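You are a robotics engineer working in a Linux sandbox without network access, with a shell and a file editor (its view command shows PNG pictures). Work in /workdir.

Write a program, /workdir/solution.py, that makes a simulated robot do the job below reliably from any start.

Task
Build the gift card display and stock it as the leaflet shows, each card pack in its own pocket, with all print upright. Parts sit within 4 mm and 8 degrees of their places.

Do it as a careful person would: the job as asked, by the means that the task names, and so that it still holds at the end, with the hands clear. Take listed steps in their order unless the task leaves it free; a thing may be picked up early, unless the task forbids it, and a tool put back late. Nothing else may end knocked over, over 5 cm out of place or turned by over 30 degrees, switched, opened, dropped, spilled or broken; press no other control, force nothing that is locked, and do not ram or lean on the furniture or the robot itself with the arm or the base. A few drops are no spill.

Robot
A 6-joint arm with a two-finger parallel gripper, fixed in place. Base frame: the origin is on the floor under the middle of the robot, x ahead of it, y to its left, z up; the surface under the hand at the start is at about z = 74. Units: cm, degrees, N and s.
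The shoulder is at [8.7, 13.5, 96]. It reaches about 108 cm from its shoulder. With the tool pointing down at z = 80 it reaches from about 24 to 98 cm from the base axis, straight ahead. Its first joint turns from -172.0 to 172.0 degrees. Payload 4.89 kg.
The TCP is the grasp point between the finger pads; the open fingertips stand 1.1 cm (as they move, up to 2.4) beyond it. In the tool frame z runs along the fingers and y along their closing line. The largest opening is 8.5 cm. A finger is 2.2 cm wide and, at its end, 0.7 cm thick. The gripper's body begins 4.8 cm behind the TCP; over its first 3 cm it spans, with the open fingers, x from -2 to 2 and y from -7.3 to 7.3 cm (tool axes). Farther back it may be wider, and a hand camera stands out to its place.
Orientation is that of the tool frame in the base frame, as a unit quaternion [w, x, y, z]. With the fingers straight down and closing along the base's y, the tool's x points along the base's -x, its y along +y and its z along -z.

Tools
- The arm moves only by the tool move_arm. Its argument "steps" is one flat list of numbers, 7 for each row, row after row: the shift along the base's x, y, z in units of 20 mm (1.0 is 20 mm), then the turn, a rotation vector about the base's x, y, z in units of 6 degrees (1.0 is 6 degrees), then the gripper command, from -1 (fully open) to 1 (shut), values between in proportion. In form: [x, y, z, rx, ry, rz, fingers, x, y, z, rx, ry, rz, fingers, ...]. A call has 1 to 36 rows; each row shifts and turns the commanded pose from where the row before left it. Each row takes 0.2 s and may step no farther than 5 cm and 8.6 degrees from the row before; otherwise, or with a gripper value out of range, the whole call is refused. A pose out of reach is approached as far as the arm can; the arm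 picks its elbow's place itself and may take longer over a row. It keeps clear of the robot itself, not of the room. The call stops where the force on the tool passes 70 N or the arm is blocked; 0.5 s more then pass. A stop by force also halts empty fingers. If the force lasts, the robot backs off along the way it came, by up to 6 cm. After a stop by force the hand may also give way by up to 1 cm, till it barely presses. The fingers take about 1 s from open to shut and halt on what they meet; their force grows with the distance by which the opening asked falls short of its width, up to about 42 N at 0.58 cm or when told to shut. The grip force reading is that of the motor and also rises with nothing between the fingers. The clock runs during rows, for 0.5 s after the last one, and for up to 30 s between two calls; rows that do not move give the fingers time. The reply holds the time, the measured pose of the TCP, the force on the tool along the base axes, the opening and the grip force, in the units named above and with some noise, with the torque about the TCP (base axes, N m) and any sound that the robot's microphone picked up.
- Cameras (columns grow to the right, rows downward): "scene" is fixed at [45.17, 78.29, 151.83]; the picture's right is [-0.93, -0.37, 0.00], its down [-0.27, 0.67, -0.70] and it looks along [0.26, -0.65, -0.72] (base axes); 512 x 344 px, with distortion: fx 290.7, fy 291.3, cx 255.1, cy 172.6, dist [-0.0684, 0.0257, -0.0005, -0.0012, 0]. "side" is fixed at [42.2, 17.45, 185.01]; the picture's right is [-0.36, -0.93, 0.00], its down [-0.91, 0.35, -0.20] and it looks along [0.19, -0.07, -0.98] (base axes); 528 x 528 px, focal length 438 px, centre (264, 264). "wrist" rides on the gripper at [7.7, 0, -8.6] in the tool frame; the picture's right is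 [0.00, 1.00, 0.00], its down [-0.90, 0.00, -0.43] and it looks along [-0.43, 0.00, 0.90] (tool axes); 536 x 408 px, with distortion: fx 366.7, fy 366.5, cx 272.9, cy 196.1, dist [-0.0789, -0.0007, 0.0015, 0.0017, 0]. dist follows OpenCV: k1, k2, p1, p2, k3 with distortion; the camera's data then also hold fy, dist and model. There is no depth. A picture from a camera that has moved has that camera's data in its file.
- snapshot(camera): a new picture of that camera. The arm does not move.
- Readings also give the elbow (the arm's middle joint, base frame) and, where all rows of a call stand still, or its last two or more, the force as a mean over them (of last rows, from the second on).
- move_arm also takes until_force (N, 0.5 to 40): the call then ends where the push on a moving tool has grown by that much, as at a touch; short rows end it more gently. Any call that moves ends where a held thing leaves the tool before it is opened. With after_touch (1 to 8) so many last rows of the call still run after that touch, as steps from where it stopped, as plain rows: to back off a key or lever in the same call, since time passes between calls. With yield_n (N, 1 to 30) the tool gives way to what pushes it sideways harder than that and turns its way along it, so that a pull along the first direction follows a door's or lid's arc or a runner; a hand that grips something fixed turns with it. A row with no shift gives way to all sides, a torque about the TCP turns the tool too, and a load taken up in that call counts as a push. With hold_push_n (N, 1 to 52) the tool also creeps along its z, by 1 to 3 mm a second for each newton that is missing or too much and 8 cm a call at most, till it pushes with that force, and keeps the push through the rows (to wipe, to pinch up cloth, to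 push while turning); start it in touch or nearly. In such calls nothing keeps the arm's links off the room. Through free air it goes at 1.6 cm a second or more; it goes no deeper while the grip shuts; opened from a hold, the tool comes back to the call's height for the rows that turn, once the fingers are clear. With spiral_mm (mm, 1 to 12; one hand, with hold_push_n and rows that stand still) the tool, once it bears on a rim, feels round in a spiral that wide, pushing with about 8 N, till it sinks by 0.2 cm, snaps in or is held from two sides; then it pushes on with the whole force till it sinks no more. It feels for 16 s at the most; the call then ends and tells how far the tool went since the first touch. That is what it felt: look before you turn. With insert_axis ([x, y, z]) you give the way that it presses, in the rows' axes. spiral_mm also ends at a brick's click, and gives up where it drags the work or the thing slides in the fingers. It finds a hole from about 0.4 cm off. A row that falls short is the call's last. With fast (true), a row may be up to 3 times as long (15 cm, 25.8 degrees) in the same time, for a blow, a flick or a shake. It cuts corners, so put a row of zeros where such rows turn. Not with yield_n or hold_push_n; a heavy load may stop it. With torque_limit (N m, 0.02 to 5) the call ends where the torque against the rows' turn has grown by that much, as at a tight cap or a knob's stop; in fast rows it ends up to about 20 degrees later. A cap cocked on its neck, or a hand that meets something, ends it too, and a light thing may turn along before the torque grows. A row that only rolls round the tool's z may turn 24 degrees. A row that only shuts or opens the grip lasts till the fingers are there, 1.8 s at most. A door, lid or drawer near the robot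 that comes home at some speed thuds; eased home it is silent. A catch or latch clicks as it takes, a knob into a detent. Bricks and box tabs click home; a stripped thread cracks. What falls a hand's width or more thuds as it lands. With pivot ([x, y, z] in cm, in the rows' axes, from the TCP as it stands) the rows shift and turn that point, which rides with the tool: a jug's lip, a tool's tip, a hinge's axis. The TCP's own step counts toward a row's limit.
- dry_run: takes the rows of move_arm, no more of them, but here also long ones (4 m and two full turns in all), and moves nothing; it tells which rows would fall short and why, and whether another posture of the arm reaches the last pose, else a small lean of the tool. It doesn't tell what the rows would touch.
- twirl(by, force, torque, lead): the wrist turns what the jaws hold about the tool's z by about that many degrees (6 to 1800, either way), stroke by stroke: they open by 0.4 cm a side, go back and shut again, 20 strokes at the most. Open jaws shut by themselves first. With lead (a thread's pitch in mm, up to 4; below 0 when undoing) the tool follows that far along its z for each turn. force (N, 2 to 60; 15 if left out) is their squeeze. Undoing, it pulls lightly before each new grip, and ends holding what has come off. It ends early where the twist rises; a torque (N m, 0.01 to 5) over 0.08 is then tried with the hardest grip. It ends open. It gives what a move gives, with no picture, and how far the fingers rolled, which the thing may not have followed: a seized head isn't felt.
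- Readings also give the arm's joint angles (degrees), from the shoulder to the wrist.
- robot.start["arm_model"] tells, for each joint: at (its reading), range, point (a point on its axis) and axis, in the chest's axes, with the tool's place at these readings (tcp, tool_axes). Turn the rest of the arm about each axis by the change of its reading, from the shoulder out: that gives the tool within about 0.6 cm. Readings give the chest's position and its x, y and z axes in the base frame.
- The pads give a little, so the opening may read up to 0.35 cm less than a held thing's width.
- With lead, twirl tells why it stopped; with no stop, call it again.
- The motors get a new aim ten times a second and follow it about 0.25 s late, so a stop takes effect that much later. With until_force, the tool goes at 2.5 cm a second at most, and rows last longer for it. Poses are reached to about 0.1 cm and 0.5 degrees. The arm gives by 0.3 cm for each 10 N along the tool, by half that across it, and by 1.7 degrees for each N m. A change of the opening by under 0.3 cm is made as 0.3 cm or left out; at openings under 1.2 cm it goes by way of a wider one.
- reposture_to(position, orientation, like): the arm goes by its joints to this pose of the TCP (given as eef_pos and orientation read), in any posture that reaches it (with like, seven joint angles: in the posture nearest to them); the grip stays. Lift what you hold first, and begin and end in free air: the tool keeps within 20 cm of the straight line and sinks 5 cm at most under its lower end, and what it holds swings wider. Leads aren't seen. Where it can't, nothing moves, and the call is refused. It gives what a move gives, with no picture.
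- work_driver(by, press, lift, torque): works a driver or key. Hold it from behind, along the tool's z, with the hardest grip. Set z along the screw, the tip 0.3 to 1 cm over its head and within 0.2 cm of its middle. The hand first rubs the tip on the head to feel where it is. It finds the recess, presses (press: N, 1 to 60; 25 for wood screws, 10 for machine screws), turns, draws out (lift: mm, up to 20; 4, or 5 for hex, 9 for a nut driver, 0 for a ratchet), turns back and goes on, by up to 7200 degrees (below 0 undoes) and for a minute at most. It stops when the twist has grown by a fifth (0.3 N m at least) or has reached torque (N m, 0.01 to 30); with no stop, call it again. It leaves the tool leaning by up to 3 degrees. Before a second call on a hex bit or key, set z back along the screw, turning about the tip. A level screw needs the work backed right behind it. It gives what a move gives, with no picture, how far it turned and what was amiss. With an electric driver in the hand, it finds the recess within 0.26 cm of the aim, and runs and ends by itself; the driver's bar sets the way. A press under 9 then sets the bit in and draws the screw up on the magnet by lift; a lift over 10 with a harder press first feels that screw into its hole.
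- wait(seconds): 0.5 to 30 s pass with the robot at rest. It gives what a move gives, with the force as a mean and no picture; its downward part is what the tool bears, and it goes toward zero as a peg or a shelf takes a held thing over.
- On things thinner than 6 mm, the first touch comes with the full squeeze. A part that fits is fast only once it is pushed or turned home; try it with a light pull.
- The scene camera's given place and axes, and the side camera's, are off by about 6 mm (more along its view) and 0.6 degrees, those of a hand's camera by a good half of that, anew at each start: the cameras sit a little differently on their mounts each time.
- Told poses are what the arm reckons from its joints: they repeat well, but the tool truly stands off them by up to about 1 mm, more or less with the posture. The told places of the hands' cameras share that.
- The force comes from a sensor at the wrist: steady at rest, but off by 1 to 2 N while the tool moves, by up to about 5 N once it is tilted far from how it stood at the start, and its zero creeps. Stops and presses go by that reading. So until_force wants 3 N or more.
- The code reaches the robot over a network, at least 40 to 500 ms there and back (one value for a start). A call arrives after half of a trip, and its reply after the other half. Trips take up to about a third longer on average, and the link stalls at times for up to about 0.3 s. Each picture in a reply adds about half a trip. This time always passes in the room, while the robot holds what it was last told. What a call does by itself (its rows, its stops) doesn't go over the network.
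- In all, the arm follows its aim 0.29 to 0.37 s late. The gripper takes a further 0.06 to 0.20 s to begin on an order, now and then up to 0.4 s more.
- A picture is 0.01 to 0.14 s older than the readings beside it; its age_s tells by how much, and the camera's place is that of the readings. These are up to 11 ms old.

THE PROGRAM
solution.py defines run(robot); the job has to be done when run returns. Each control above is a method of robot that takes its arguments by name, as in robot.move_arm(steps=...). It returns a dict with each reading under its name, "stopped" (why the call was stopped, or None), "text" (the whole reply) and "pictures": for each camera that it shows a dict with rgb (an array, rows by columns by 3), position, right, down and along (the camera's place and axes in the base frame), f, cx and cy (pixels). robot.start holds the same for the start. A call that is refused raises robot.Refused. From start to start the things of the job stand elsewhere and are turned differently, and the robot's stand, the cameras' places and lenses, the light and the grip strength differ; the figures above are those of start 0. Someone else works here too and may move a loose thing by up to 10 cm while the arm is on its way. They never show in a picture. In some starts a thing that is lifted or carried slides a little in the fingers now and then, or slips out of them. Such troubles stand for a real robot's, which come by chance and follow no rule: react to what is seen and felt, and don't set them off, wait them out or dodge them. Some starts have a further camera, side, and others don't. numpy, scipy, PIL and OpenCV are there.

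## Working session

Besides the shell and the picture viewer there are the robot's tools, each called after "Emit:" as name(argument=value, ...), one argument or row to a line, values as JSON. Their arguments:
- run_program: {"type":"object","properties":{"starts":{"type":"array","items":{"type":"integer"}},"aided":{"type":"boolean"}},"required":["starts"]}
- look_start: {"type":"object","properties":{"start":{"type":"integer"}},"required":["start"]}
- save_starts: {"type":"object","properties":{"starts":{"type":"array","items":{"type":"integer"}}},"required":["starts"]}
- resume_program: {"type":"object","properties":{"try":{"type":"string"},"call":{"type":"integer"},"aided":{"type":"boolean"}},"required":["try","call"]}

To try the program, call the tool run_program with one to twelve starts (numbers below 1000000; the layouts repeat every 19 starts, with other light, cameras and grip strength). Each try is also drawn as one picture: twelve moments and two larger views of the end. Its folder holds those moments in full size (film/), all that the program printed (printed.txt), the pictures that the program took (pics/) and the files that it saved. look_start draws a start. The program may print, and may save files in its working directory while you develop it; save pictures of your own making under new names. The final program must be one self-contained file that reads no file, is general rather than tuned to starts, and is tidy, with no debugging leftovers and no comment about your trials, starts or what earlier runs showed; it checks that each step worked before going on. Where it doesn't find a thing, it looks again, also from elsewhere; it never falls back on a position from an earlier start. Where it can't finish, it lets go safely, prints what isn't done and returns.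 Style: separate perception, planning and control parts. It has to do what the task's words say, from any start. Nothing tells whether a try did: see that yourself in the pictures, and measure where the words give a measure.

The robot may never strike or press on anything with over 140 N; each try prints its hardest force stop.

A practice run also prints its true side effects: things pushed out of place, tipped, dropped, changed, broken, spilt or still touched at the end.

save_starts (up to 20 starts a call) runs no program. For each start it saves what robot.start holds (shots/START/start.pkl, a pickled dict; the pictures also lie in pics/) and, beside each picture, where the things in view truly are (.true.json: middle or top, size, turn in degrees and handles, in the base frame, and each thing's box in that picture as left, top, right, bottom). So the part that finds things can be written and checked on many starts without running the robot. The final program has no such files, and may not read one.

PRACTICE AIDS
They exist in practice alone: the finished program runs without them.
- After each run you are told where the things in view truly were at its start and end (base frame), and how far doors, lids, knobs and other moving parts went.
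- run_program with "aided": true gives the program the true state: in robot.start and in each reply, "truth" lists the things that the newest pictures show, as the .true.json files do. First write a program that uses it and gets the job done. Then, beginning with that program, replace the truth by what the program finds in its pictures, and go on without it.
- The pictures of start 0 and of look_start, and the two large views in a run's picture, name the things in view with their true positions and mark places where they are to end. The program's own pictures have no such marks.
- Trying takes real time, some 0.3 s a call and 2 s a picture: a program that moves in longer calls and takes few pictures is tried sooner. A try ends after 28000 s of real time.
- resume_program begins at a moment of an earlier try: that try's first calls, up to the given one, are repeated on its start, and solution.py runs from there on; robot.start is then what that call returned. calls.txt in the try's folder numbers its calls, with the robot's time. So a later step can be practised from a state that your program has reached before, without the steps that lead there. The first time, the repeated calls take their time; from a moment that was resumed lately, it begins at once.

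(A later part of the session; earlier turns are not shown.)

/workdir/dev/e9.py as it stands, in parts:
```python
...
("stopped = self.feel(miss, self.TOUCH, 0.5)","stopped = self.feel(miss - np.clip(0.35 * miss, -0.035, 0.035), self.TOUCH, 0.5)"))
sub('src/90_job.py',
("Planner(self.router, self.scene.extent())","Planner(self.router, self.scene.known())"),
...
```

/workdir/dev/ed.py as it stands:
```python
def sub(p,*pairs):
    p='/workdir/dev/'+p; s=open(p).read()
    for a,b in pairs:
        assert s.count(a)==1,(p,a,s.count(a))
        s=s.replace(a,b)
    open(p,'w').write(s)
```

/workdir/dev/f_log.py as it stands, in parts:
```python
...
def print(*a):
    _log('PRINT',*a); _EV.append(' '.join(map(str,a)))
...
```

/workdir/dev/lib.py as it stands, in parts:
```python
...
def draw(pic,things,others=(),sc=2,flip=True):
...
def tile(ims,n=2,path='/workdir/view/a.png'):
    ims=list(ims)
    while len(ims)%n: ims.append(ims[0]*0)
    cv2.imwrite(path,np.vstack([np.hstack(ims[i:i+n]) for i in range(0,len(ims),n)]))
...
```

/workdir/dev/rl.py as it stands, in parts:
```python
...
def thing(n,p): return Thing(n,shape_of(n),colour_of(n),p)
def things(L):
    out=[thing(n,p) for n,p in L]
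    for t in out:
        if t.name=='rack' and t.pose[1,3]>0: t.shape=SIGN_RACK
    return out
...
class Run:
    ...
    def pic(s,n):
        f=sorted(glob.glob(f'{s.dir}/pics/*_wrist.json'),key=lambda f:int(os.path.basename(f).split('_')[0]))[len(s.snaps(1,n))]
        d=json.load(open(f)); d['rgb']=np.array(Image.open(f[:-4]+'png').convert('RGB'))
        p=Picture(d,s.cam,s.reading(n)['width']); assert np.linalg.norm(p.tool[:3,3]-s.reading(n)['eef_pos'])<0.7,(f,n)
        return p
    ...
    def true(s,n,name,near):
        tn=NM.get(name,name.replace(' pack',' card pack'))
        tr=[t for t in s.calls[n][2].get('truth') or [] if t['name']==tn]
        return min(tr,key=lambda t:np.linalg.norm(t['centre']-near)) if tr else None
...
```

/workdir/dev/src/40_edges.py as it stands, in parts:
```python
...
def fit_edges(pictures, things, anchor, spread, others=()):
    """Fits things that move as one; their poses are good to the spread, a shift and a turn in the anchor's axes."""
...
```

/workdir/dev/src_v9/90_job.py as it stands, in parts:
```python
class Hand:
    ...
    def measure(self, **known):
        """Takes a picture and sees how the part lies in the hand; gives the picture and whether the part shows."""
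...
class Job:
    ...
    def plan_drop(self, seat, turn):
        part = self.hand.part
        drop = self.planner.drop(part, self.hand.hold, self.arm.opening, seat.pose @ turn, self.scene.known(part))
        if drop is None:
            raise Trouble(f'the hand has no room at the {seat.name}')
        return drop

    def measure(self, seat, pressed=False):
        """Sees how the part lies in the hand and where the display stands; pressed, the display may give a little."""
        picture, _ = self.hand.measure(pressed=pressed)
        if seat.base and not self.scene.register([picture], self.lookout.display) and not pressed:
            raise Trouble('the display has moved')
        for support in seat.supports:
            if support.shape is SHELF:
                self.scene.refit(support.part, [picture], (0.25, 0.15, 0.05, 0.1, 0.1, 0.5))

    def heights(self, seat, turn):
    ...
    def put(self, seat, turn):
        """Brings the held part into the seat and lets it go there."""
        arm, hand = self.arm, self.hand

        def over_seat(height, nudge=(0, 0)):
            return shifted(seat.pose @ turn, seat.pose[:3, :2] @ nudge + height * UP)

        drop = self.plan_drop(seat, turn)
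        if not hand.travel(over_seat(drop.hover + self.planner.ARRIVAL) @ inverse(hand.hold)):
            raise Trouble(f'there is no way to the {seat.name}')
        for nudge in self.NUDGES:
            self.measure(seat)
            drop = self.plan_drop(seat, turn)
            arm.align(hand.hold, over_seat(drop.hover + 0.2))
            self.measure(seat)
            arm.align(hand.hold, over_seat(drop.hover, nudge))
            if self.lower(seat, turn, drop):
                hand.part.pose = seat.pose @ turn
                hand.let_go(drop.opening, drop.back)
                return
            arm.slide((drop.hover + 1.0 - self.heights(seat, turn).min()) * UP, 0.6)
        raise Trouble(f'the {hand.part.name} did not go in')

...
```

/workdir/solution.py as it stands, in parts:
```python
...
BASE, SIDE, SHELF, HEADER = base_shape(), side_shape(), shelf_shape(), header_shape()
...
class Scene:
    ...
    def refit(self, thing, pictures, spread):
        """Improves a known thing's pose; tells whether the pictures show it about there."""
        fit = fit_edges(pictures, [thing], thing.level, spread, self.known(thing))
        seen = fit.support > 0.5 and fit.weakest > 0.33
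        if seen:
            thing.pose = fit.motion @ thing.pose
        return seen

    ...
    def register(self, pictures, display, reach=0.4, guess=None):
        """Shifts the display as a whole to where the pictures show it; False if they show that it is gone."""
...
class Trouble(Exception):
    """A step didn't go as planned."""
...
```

```bash
cd /workdir/dev && cat seg.sh; ./seg.sh 026_start133 328 366 | cut -c1-200 | head -90
```

```text
#!/bin/bash
# seg.sh run from to [exclude] : compact log between two call numbers
awk -v a=$2 -v b=$3 '/^  #/{n=substr($1,2)+0} n>=a && n<=b' /workdir/runs/$1/log.txt | grep -v -E "snap|${4:-register}" | sed -E 's/ T=\[[^]]*\]//; s/ \([0-9.]+s\)//; s/; the commanded pose is now the measured one//; s/: the force on the tool changed by as much as was asked/ FORCE/; s/ g=[0-9.]+//; s/ t=[0-9.]+//; s/move_arm //; s/ +/ /g; s/\[ /[/g; s/-0\. /0 /g; s/ 0\. / 0 /g' | cut -c1-140
 #328 2r p=[85.91, 40.45, 80.81] F=[0.4, -0.2, 0.5] w=0.39 
 #329 7r p=[85.94, 40.35, 82.96] F=[0.0, 0.0, -0.8] w=0.39 
hold_in: strip True [0.06 0.09 0.01 0.46 0 -0.09] sup 0.86 weak 0.90 of 28 n14
take: hold [2.1 0.09 -6.18 0.46 -0.16 -0.08]
plan_drop: hover 2.4 rel 1.4 open 1.3 back 2.0
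 #331 34r p=[64.2, 9.25, 85.54] F=[0.0, 0.3, 0.5] w=0.39 
hold_in: strip True [0 0 0 -0.02 0.03 0.01] sup 0.91 weak 0.95 of 35 n1
measure: part-seat [-0.18 0.03 4.6 -0.06 0.08 -0.03]
plan_drop: hover 2.4 rel 1.4 open 1.3 back 2.0
 #333 5r 8 p=[64.13, 9.09, 83.55] F=[0.3, -0.4, -0.1] w=0.39 
hold_in: strip True [0 0 0 -0.02 0.01 0.01] sup 0.93 weak 0.95 of 35 n1
measure: part-seat [-0.08 -0.05 2.64 -0.1 0.11 0 ]
 #335 1r 8 p=[64.22, 9.15, 83.32] F=[-0.3, -0.4, 0.1] w=0.39 
 #336 1r 8 p=[64.13, 9.11, 83.33] F=[0.3, -0.1, 0.1] w=0.39 
 #337 4r 15 p=[64.18, 9.13, 82.3] F=[0.8, 0.1, -0.1] w=0.39 
hold_in: strip True [-0.22 0 -0.21 0 2.54 -0.04] sup 0.75 weak 0.78 of 35 n13
measure TROUBLE the display has moved
put TROUBLE the display has moved
PRINT Looking again, as the display has moved.
 #339 2r p=[64.19, 9.11, 82.3] F=[0.4, 0.3, -0.2] w=0.39 
plan_drop: hover 1.9 rel 0.0 open 2.0 back 2.0
 #340 36r p=[85.78, 40.55, 84.98] F=[-0.1, -0.2, 0.0] w=0.39 
hold_in: strip True [-0.01 0 -0.01 0 -0.01 0 ] sup 0.77 weak 0.77 of 35 n13
measure: part-seat [-0.03 0.14 4.04 0.26 0.22 0.1 ]
plan_drop: hover 1.9 rel 0.0 open 2.0 back 2.0
 #342 4r 8 p=[85.76, 40.54, 83.08] F=[-0.2, 0.1, 0.2] w=0.39 
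 #343 1r 8 p=[85.88, 40.56, 83.1] F=[-0.3, -0.1, 0.0] w=0.39 
hold_in: strip True [0 0 0 -0.01 0 0 ] sup 0.92 weak 0.95 of 35 n13
measure: part-seat [-0.06 0.13 2.12 0.26 0.2 0.08]
 #345 1r 8 p=[85.87, 40.56, 82.87] F=[-0.1, -0.2, -0.1] w=0.39 
 #346 7r 6 p=[85.86, 40.57, 82.33] F=[-0.8, -0.2, -0.6] w=0.39 stopped in row 5 FORCE; the commanded pose now lies on the row's line, as far
hold_in: strip True [0.25 0 0.09 -0.01 -2.55 0.04] sup 0.91 weak 0.85 of 32 n13
measure: part-seat [0.16 0.09 1.46 0.24 -2.08 0.21]
 #348 6r p=[85.86, 40.55, 84.14] F=[-0.3, -0.3, -1.3] w=0.39 
hold_in: strip True [0 0.02 0 0.02 0.03 -0.02] sup 0.90 weak 0.85 of 35 n1
measure: part-seat [0.15 0.21 3.26 0.27 -2.06 0.21]
plan_drop: hover 1.9 rel 0.0 open 2.0 back 2.0
 #350 6r 8 p=[85.85, 40.56, 83.06] F=[-0.2, -0.1, 0.2] w=0.39 
 #351 3r 8 p=[85.86, 40.55, 83.06] F=[-0.2, -0.1, 0.1] w=0.39 
hold_in: strip True [0 0 0.01 0 0.03 -0.01] sup 0.89 weak 0.89 of 35 n2
measure: part-seat [-0.07 0.11 2.08 -0.01 0.16 -0.03]
 #353 1r 8 p=[85.86, 40.54, 82.81] F=[0.2, 0.2, 0.4] w=0.39 
 #354 7r 6 p=[85.99, 40.54, 81.52] F=[-0.6, -1.0, 0.8] w=0.0 stopped in row 6: the held thing left the tool
measure TROUBLE the strip has slipped out
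put TROUBLE the strip has slipped out
 #355 3r p=[85.99, 40.55, 82.28] F=[0.2, 0.0, -0.1] w=0.0 
 #356 2r p=[85.99, 40.55, 82.28] F=[0.4, 0.0, -0.2] w=8.53 
 #357 19r p=[58.62, 7.08, 97.61] F=[0.0, 0.2, 0.0] w=8.53 
 #359 22r p=[89.57, 21.37, 101.72] F=[0.2, 0.0, 0.1] w=8.53 
 #361 15r p=[75.73, 33.35, 104.68] F=[0.5, -0.2, -0.2] w=8.53 
 #363 15r p=[75.06, 51.59, 101.65] F=[-0.6, -0.8, -0.2] w=8.53 
find_at: == strip None sup 0.56 weak 0.41 of 68 n26
find: strip at [86.02 38.52 76.84] up [0 0.01 1. ] sup 0.78 weak 0.77 of 181 n5
refit: rack True [0.03 0.09 0.09 0.01 0.02 -0.15] sup 0.89 weak 0.86 of 231 n1
plan: strip -> strip tilt 0 tips [-2. 0 -3.7 0 0 -180. ] roll 0 open 2.4 back 2.0 lift 2.4
 #365 23r p=[86.03, 36.58, 86.68] F=[0.3, 0.3, 0.3] w=8.53 
refit: strip True [0.03 -0.12 0.05 -0.73 0.01 -0.1 ] sup 0.96 weak 0.92 of 53 n1
```

```bash
cd /workdir/dev && ./seg.sh 026_start130 345 364 | cut -c1-200 | head -60
```

```text
 #345 7r p=[87.01, 36.95, 82.95] F=[0.0, -0.3, -1.3] w=0.4 
hold_in: strip True [-0.98 0.02 0.55 0.7 11.95 0.44] sup 0.85 weak 0.89 of 31 n14
take: hold [2.9 -0.02 -5.57 18.47 -1.1 -178.6 ]
plan_drop: hover 2.4 rel 1.6 open 1.3 back 2.0
 #347 35r p=[64.27, 5.24, 85.47] F=[-0.4, -1.1, -1.0] w=0.4 
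hold_in: strip True [0. 0 0 0.01 -0.01 0.01] sup 0.86 weak 0.90 of 31 n13
measure: part-seat [0.01 0.07 4.57 0.1 -0.19 0.36]
plan_drop: hover 2.4 rel 1.6 open 1.3 back 2.0
 #349 7r 8 p=[64.16, 5.29, 83.49] F=[0.1, -0.7, -0.7] w=0.4 
hold_in: strip True [0. 0 0 0 0 0.] sup 0.65 weak 0.66 of 35 n13
measure: part-seat [-0.02 -0.04 2.61 0.12 -0.19 -0.09]
 #351 1r 8 p=[64.13, 5.24, 83.35] F=[0.8, -0.4, -0.3] w=0.4 
 #352 3r 15 p=[64.14, 5.14, 82.76] F=[-0.1, -1.7, 4.3] w=0.4 
hold_in: strip True [0. -0.01 0 -0.01 -0.01 0.01] sup 0.61 weak 0.62 of 32 n13
measure: part-seat [0.07 -0.04 1.88 0.21 0.34 0 ]
 #354 2r p=[64.13, 5.14, 82.75] F=[-0.6, -0.3, -0.5] w=1.27 
 #355 5r 12 p=[64.14, 5.62, 84.37] F=[-0.3, -0.3, -1.1] w=1.27 
put: ok
 #356 10r p=[64.14, 5.62, 99.41] F=[0.2, -0.4, -0.5] w=1.27 
 #357 2r p=[64.14, 5.61, 99.41] F=[0.0, -0.5, -0.5] w=8.51 
 #358 18r p=[54.47, 6.95, 97.84] F=[0.3, -1.1, -1.0] w=8.51 
find_at: == strip None sup 0.63 weak 0.27 of 55 n26
 #360 10r p=[57.71, -2.02, 97.88] F=[0.2, -0.9, -0.8] w=8.51 
 #362 17r p=[57.67, 15.9, 97.89] F=[-0.4, -1.8, -1.5] w=8.51 
find_at: == strip None sup 0.63 weak 0.33 of 149 n26
PRINT Looking again, as the strip is not in its seat.
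 #364 1r p=[57.67, 15.89, 97.89] F=[-0.3, -1.6, -1.4] w=8.51 
```

```bash
cd /workdir/dev && ./seg.sh 026_start133 331 339 XXX | cut -c1-200 | head -40; ls /workdir/runs/026_start133/pics | tail -40 | tr '\n' ' '; cat t26.py | head -40
```

```text
 #331 34r p=[64.2, 9.25, 85.54] F=[0.0, 0.3, 0.5] w=0.39 
hold_in: strip True [0 0 0 -0.02 0.03 0.01] sup 0.91 weak 0.95 of 35 n1
register: True [0.05 0.03 -0.07 0.02 -0.01 0.23] sup 0.60 weak 0.48 of 247 n1
measure: part-seat [-0.18 0.03 4.6 -0.06 0.08 -0.03]
plan_drop: hover 2.4 rel 1.4 open 1.3 back 2.0
 #333 5r 8 p=[64.13, 9.09, 83.55] F=[0.3, -0.4, -0.1] w=0.39 
hold_in: strip True [0 0 0 -0.02 0.01 0.01] sup 0.93 weak 0.95 of 35 n1
register: True [0. 0 0. 0 0. 0.] sup 0.47 weak 0.34 of 207 n1
measure: part-seat [-0.08 -0.05 2.64 -0.1 0.11 0 ]
 #335 1r 8 p=[64.22, 9.15, 83.32] F=[-0.3, -0.4, 0.1] w=0.39 
 #336 1r 8 p=[64.13, 9.11, 83.33] F=[0.3, -0.1, 0.1] w=0.39 
 #337 4r 15 p=[64.18, 9.13, 82.3] F=[0.8, 0.1, -0.1] w=0.39 
hold_in: strip True [-0.22 0 -0.21 0 2.54 -0.04] sup 0.75 weak 0.78 of 35 n13
register: False [0. 0 0. 0 0. 0.] sup 0.46 weak 0.26 of 168 n1
measure TROUBLE the display has moved
put TROUBLE the display has moved
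PRINT Looking again, as the display has moved.
 #339 2r p=[64.19, 9.11, 82.3] F=[0.4, 0.3, -0.2] w=0.39 
plan_drop: hover 1.9 rel 0.0 open 2.0 back 2.0
381_wrist.json 381_wrist.png 384_wrist.json 384_wrist.png 387_wrist.json 387_wrist.png 390_wrist.json 390_wrist.png 392_wrist.json 392_wrist.png 395_wrist.json 395_wrist.png 402_wrist.json 402_wrist.png 404_wrist.json 404_wrist.png 406_wrist.json 406_wrist.png 408_wrist.json 408_wrist.png 410_wrist.json 410_wrist.png 413_wrist.json 413_wrist.png 417_wrist.json 417_wrist.png 420_wrist.json 420_wrist.png 423_wrist.json 423_wrist.png 428_wrist.json 428_wrist.png 434_wrist.json 434_wrist.png 436_wrist.json 436_wrist.png 438_wrist.json 438_wrist.png 440_wrist.json 440_wrist.png from rl import *
ims=[]
for a in sys.argv[1:]:
    r,n=a.split(':'); n=int(n); R=Run(r)
    f=next(f for f in R.fits if f[0]==n and f[1] in('hold','refit')); pic=R.pic(n); oth=things(f[4])
    was=thing(f[2],f[7]); t=R.true(n,f[2],was.middle); print(a,f[2],was.middle,was.heights,t and {k:t[k] for k in('centre','foot_top_z','yaw')})
    ims.append(draw(pic,[was],oth,sc=1.5 if len(sys.argv)>2 else 2) if 0 else draw(pic,[was],oth))
tile([cv2.resize(i,None,fx=0.7,fy=0.7,interpolation=cv2.INTER_AREA) for i in ims],2)
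```

```bash
cd /workdir/runs && grep -h "^register" 02[0-6]_*/log.txt | sed -E 's/.*register: (True|False).* sup ([0-9.]+) weak ([0-9.]+) of ([0-9]+).*/\1 \2 \3 \4/' | awk '$4>50{m=$2+0.5*$3; h[int(m*20)/20]++} END{for(k in h) print k,h[k]}' | sort -n; grep -H "^register: False" 0[12]*/log.txt | cut -c1-120; grep -l "display has moved" 0*/log.txt | tr '\n' ' '
```

```text
0.55 2
0.6 2
0.65 2
0.7 4
0.75 15
0.8 19
0.85 27
0.9 47
0.95 67
1 123
1.05 160
1.1 179
1.15 178
1.2 267
1.25 232
1.3 79
1.35 10
1.4 7
021_start123/log.txt:register: False [0. 0. 0. 0. 0. 0.] sup 0.43 weak 0.25 of 209 n1 (0.1s)
026_start133/log.txt:register: False [0. 0. 0. 0. 0. 0.] sup 0.46 weak 0.26 of 168 n1 (0.2s)
021_start123/log.txt 026_start133/log.txt 
```

View /workdir/runs/026_start133/pics/338_wrist.png

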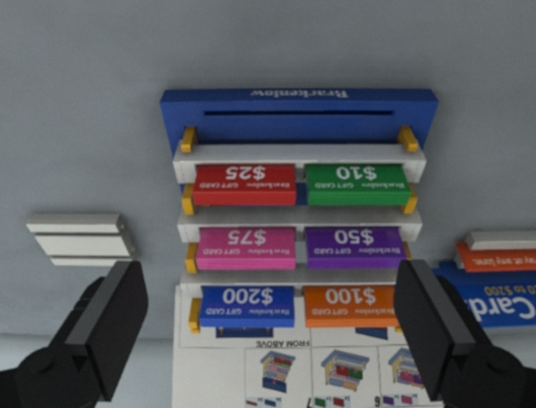

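```bash
cd /workdir/dev && cat rl.py; grep -n "def draw" -A14 lib.py; grep -n "def tile" -A8 lib.py; cd ../runs; grep -B8 "^register: False" 021_start123/log.txt | cut -c1-150; echo; grep -H -E "^register" 02[0-6]_*/log.txt | sed -E 's/(.*)\/log.txt:register: (True|False).* sup ([0-9.]+) weak ([0-9.]+) of ([0-9]+).*/\1 \2 \3 \4 \5/' | awk '$5>50 && $3+0.5*$4<0.77'
```

```text
from lib import *
import json,os
from PIL import Image
NM={'side':'stepped side','shelf':'card shelf','strip':'orange strip','header':'header sign','base':'display base','leaflet':'leaflet'}
def shape_of(n,pose=None): return {'side':SIDE,'shelf':SHELF,'strip':STRIP,'header':HEADER,'base':BASE,'leaflet':LEAFLET,'rack':SIDE_RACK}.get(n,PACK)
def colour_of(n): return {'side':'yellow','shelf':'white','strip':'coral','header':'blue','base':'blue','leaflet':'white','rack':'white'}.get(n,n.split()[0])
def thing(n,p): return Thing(n,shape_of(n),colour_of(n),p)
def things(L):
    out=[thing(n,p) for n,p in L]
    for t in out:
        if t.name=='rack' and t.pose[1,3]>0: t.shape=SIGN_RACK
    return out
def tool(r):
    w,x,y,z=r['orientation']; return frame(r['eef_pos'],Rotation.from_quat([x,y,z,w]).as_rotvec(degrees=True))
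class Run:
    def __init__(s,name):
        s.dir=f'/workdir/runs/{name}'; s.calls=[None]; s.fits=[]
        with open(s.dir+'/rec.pkl','rb') as f:
            while True:
                try: x=pickle.load(f)
                except Exception: break
                if x[0]=='start': s.start=x[1]
                elif x[0]=='call': s.calls.append(x[1:])
                else: s.fits.append(x[1:])
        s.cam=WristCamera()
        if s.fits: s.cam.error,s.cam.mount,s.cam.calibrated=s.fits[-1][5],s.fits[-1][6],True
    def reading(s,n): return next(c[2] for c in s.calls[n:0:-1] if c[0]!='snapshot')
    def pic(s,n):
        f=sorted(glob.glob(f'{s.dir}/pics/*_wrist.json'),key=lambda f:int(os.path.basename(f).split('_')[0]))[len(s.snaps(1,n))]
        d=json.load(open(f)); d['rgb']=np.array(Image.open(f[:-4]+'png').convert('RGB'))
        p=Picture(d,s.cam,s.reading(n)['width']); assert np.linalg.norm(p.tool[:3,3]-s.reading(n)['eef_pos'])<0.7,(f,n)
        return p
    def snaps(s,a,b): return [n for n in range(a,b+1) if s.calls[n][0]=='snapshot']
    def true(s,n,name,near):
        tn=NM.get(name,name.replace(' pack',' card pack'))
        tr=[t for t in s.calls[n][2].get('truth') or [] if t['name']==tn]
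        return min(tr,key=lambda t:np.linalg.norm(t['centre']-near)) if tr else None
if __name__=='__main__':
    lim=float(sys.argv[2])
    for d in sorted(glob.glob(f'/workdir/runs/{sys.argv[1]}*')):
        R=Run(os.path.basename(d)); out=[]
        for n,kind,name,pose,oth,ce,mo,was in R.fits:
            if pose is None or name=='leaflet': continue
            th=thing(name,pose); t=R.true(n,name,th.middle)
            if t is None: continue
            e=(t['centre']-th.middle)@pose[:3,:3]
            if np.abs(e).max()>lim and np.abs(e).max()<15: out.append(f"{n}{kind[0]}:{name[:5]}{np.round(e,1)}".replace(' ',''))
        print(d[-7:],len(out),*out[:9])
9:def draw(pic,things,others=(),sc=2,flip=True):
10-    im=np.clip(pic.rgb[...,::-1]*(0.6+0.4*pic.free()[...,None])+60*(1-pic.free()[...,None]),0,255).astype(np.uint8)
11-    im=cv2.resize(im,None,fx=sc,fy=sc,interpolation=cv2.INTER_CUBIC)
12-    for th in things:
13-        s=EdgeSight(pic,th,[o for o in others if o is not th],4,th.pose)
14-        if not len(s.pixels): continue
15-        m,c=s.nearest_edges(1.5)
16-        for p,mm,cc,w in zip(s.pixels,m,c,s.weights):
17-            col=(0,255,0) if abs(mm)<1 and cc>2.5 else (0,0,255)
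18-            if w<0.1: col=(255,128,0)
19-            cv2.circle(im,tuple(int(round(v)) for v in ((p+0.5)*sc-0.5)*8),10,col,-1,cv2.LINE_AA,3)
20-    return np.ascontiguousarray(im[::-1,::-1]) if flip else im
21-def tile(ims,n=2,path='/workdir/view/a.png'):
22-    ims=list(ims)
23-    while len(ims)%n: ims.append(ims[0]*0)
21:def tile(ims,n=2,path='/workdir/view/a.png'):
22-    ims=list(ims)
23-    while len(ims)%n: ims.append(ims[0]*0)
24-    cv2.imwrite(path,np.vstack([np.hstack(ims[i:i+n]) for i in range(0,len(ims),n)]))
25-SH={'stepped side':SIDE,'card shelf':SHELF,'orange strip':STRIP,'header sign':HEADER,'display base':BASE,'side rack':SIDE_RACK,'sign rack':SIGN_RACK,'leaflet':LEAFLET}
26-def truth_things(truths):
27-    th={}
28-    for tr in truths:
29-        for t in tr or []: th[(t['name'],tuple(t['centre']))]=t
  #140 move_arm 1r 8 t=275.9 p=[82.46, -3.14, 93.36] F=[-0.4, 0.5, -0.9] T=[-0.07, -0.06, 0.02] w=2.59 g=35.9 
  #141 move_arm 1r 8 t=276.8 p=[82.38, -3.23, 93.49] F=[-0.2, -0.7, -0.7] T=[0.09, -0.03, 0.01] w=2.59 g=35.8 
  #142 move_arm 1r 8 t=277.7 p=[82.44, -3.13, 93.47] F=[-0.3, -0.2, -1.0] T=[0.02, -0.06, 0.02] w=2.59 g=35.9 
  #143 move_arm 1r 8 t=278.6 p=[82.34, -3.21, 93.44] F=[-0.2, 0.2, -1.1] T=[-0.02, -0.04, 0.01] w=2.59 g=36.1 
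  #144 move_arm 1r 8 t=279.5 p=[82.52, -3.21, 93.42] F=[-0.6, 0.3, -1.3] T=[-0.03, -0.09, 0.0] w=2.59 g=35.2 
  #145 move_arm 22r 15 t=284.6 p=[82.45, -3.17, 87.42] F=[-4.6, 0.1, 6.8] T=[0.03, -0.03, 0.1] w=2.59 g=36.3 
  #146 snap 47
hold_in: shelf True [-0.   -0.    0.01  0.    0.03 -0.01] sup 0.85 weak 0.54 of 113 n17 (0.8s)
register: False [0. 0. 0. 0. 0. 0.] sup 0.43 weak 0.25 of 209 n1 (0.1s)

020_start118 True 0.55 0.40 345
020_start118 True 0.54 0.33 235
021_start123 True 0.58 0.33 296
021_start123 False 0.43 0.25 209
021_start123 True 0.52 0.48 397
021_start123 True 0.46 0.31 349
021_start123 True 0.52 0.37 326
021_start127 True 0.51 0.50 325
021_start127 True 0.47 0.42 345
021_start127 True 0.52 0.49 351
021_start127 True 0.46 0.45 274
021_start127 True 0.49 0.50 239
026_start133 True 0.51 0.51 273
026_start133 True 0.47 0.34 207
026_start133 False 0.46 0.26 168
```

```bash
cd /workdir/dev && cat > t40.py <<'EOF'
from rl import *
ims=[]
for a in sys.argv[1:]:
    r,n=a.split(':'); n=int(n); R=Run(r)
    f=next(f for f in R.fits if f[0]==n and f[1] in('hold','refit')); pic=R.pic(n); oth=things(f[4])
    held=thing(f[2],f[3] if f[3] is not None else f[7])
    base=next(t for t in oth if t.name=='base')
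    disp=[t for t in oth if np.linalg.norm((t.middle-base.middle)[:2])<13.5]
    for t in disp:
        tr=R.true(n,t.name,t.middle); ft=fit_edges([pic],[t],t.level,(0.02,)*6,[o for o in oth+[held] if o is not t])
        print(t.name,np.round(tr['centre']-t.middle,2) if tr else None,round(ft.support,2),round(ft.expected))
    ims.append(draw(pic,disp+[held],oth+[held],sc=1.6))
tile(ims,2)
EOF
OMP_NUM_THREADS=1 python t40.py 026_start133:338 021_start123:146
```

```text
base [-0.06 -0.07  0.04] 0.6 20
header [-0.09 -0.15 -0.03] 0.0 0
side [-0.08 -0.07 -0.04] 0.56 39
side [-0.15 -0.05 -0.02] 0.0 0
shelf [-0.01 -0.2  -0.23] 0.0 0
shelf [-0.07 -0.01 -0.17] 0.67 51
shelf [-0.07 -0.   -0.17] 0.65 23
red pack [-0.13 -0.1  -0.01] 0.0 0
orange pack [ 0.03 -0.12 -0.02] 0.0 0
green pack [ 0.02 -0.05 -0.06] 0.1 37
blue pack [-0.05 -0.12 -0.02] 0.0 0
purple pack [-0.05 -0.06 -0.09] 0.0 0
pink pack [-0.16 -0.09 -0.02] 0.0 0
base [-0.14  0.19 -0.  ] 0.31 21
side [-0.18  0.16  0.02] 0.0 0
side [-0.16  0.18 -0.01] 0.0 0
shelf [-0.06  0.22 -0.15] 0.77 96
shelf [ 0.04  0.2  -0.2 ] 0.24 92
```

View /workdir/view/a.png

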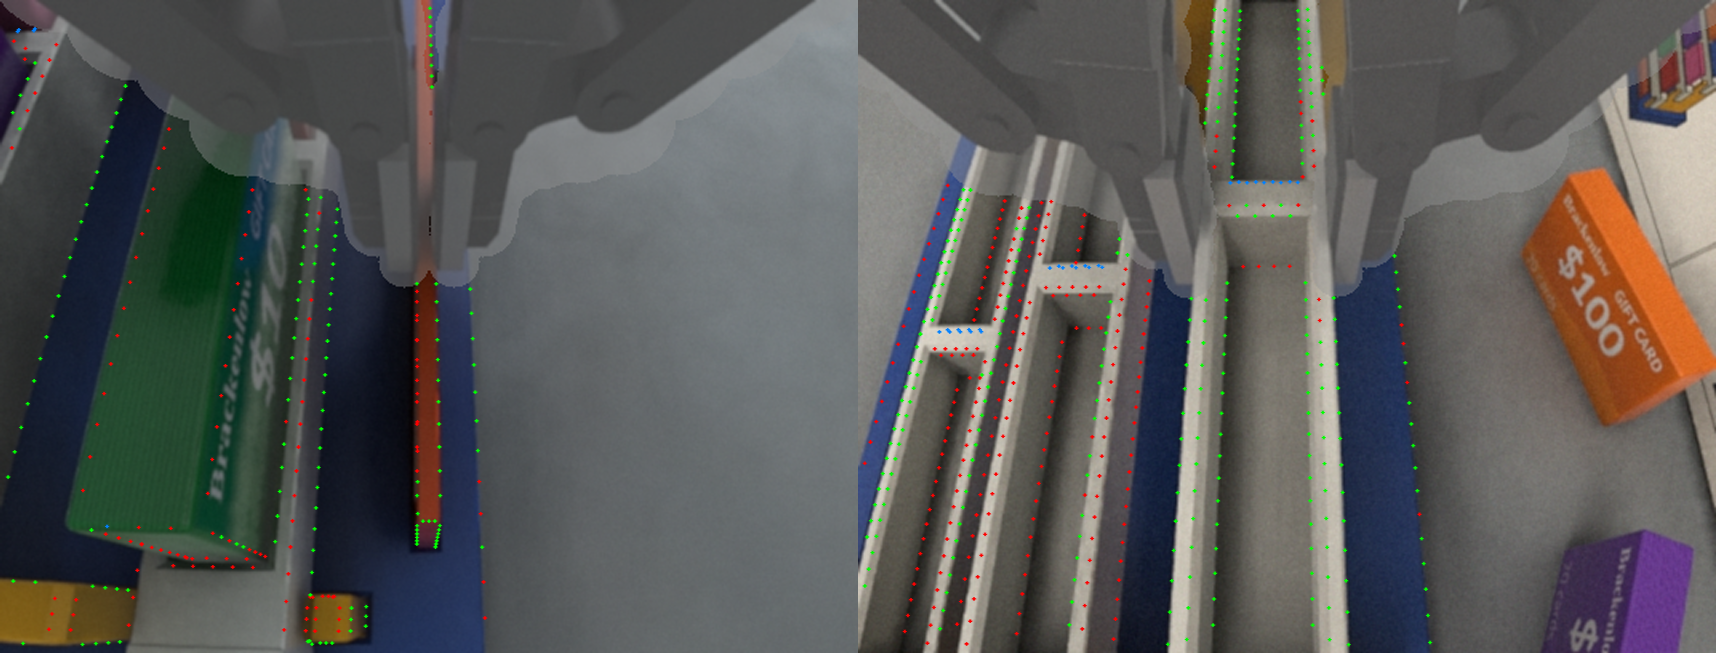

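```bash
cd /workdir/dev && PYTHONPATH=. python - <<'EOF'
from ed import sub
sub('src/90_job.py',
('''        """Sees how the part lies in the hand and where the display stands; pressed, the display may give a little."""
        picture, _ = self.hand.measure(pressed=pressed)
        if seat.base and not self.scene.register([picture], self.lookout.display) and not pressed:
            raise Trouble('the display has moved')
        for support in seat.supports:
            if support.shape is SHELF:
                self.scene.refit(support.part, [picture], (0.25, 0.15, 0.05, 0.1, 0.1, 0.5))
''','''        """Sees how the part lies in the hand and where the seat is; False if the display seems to be gone."""
        picture, _ = self.hand.measure(pressed=pressed)
        if seat.base and not self.scene.register([picture], self.lookout.display):
            return False
        for support in seat.supports:
            if support.shape is SHELF:
                self.scene.refit(support.part, [picture], (0.25, 0.15, 0.05, 0.1, 0.1, 0.5))
        return True
'''),
('''        for nudge in self.NUDGES:
            self.measure(seat)
            drop = self.plan_drop(seat, turn)
''','''        for nudge in self.NUDGES:
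            if not self.measure(seat):
                raise Trouble('the display has moved')
            drop = self.plan_drop(seat, turn)
'''))
EOF
python build.py && python unused.py | head -2; rm -rf src_v9; cp -r src src_v9; cp /workdir/solution.py final_v9.py; md5sum /workdir/solution.py
```

```text
2098 lines
120
534     trials = random.uniform(-1, 1, (3000, 6)) * random.uniform(0.3, 1, (3000, 1)) * spread
73c407f24733a5eec85083851912de1c  /workdir/solution.py
```

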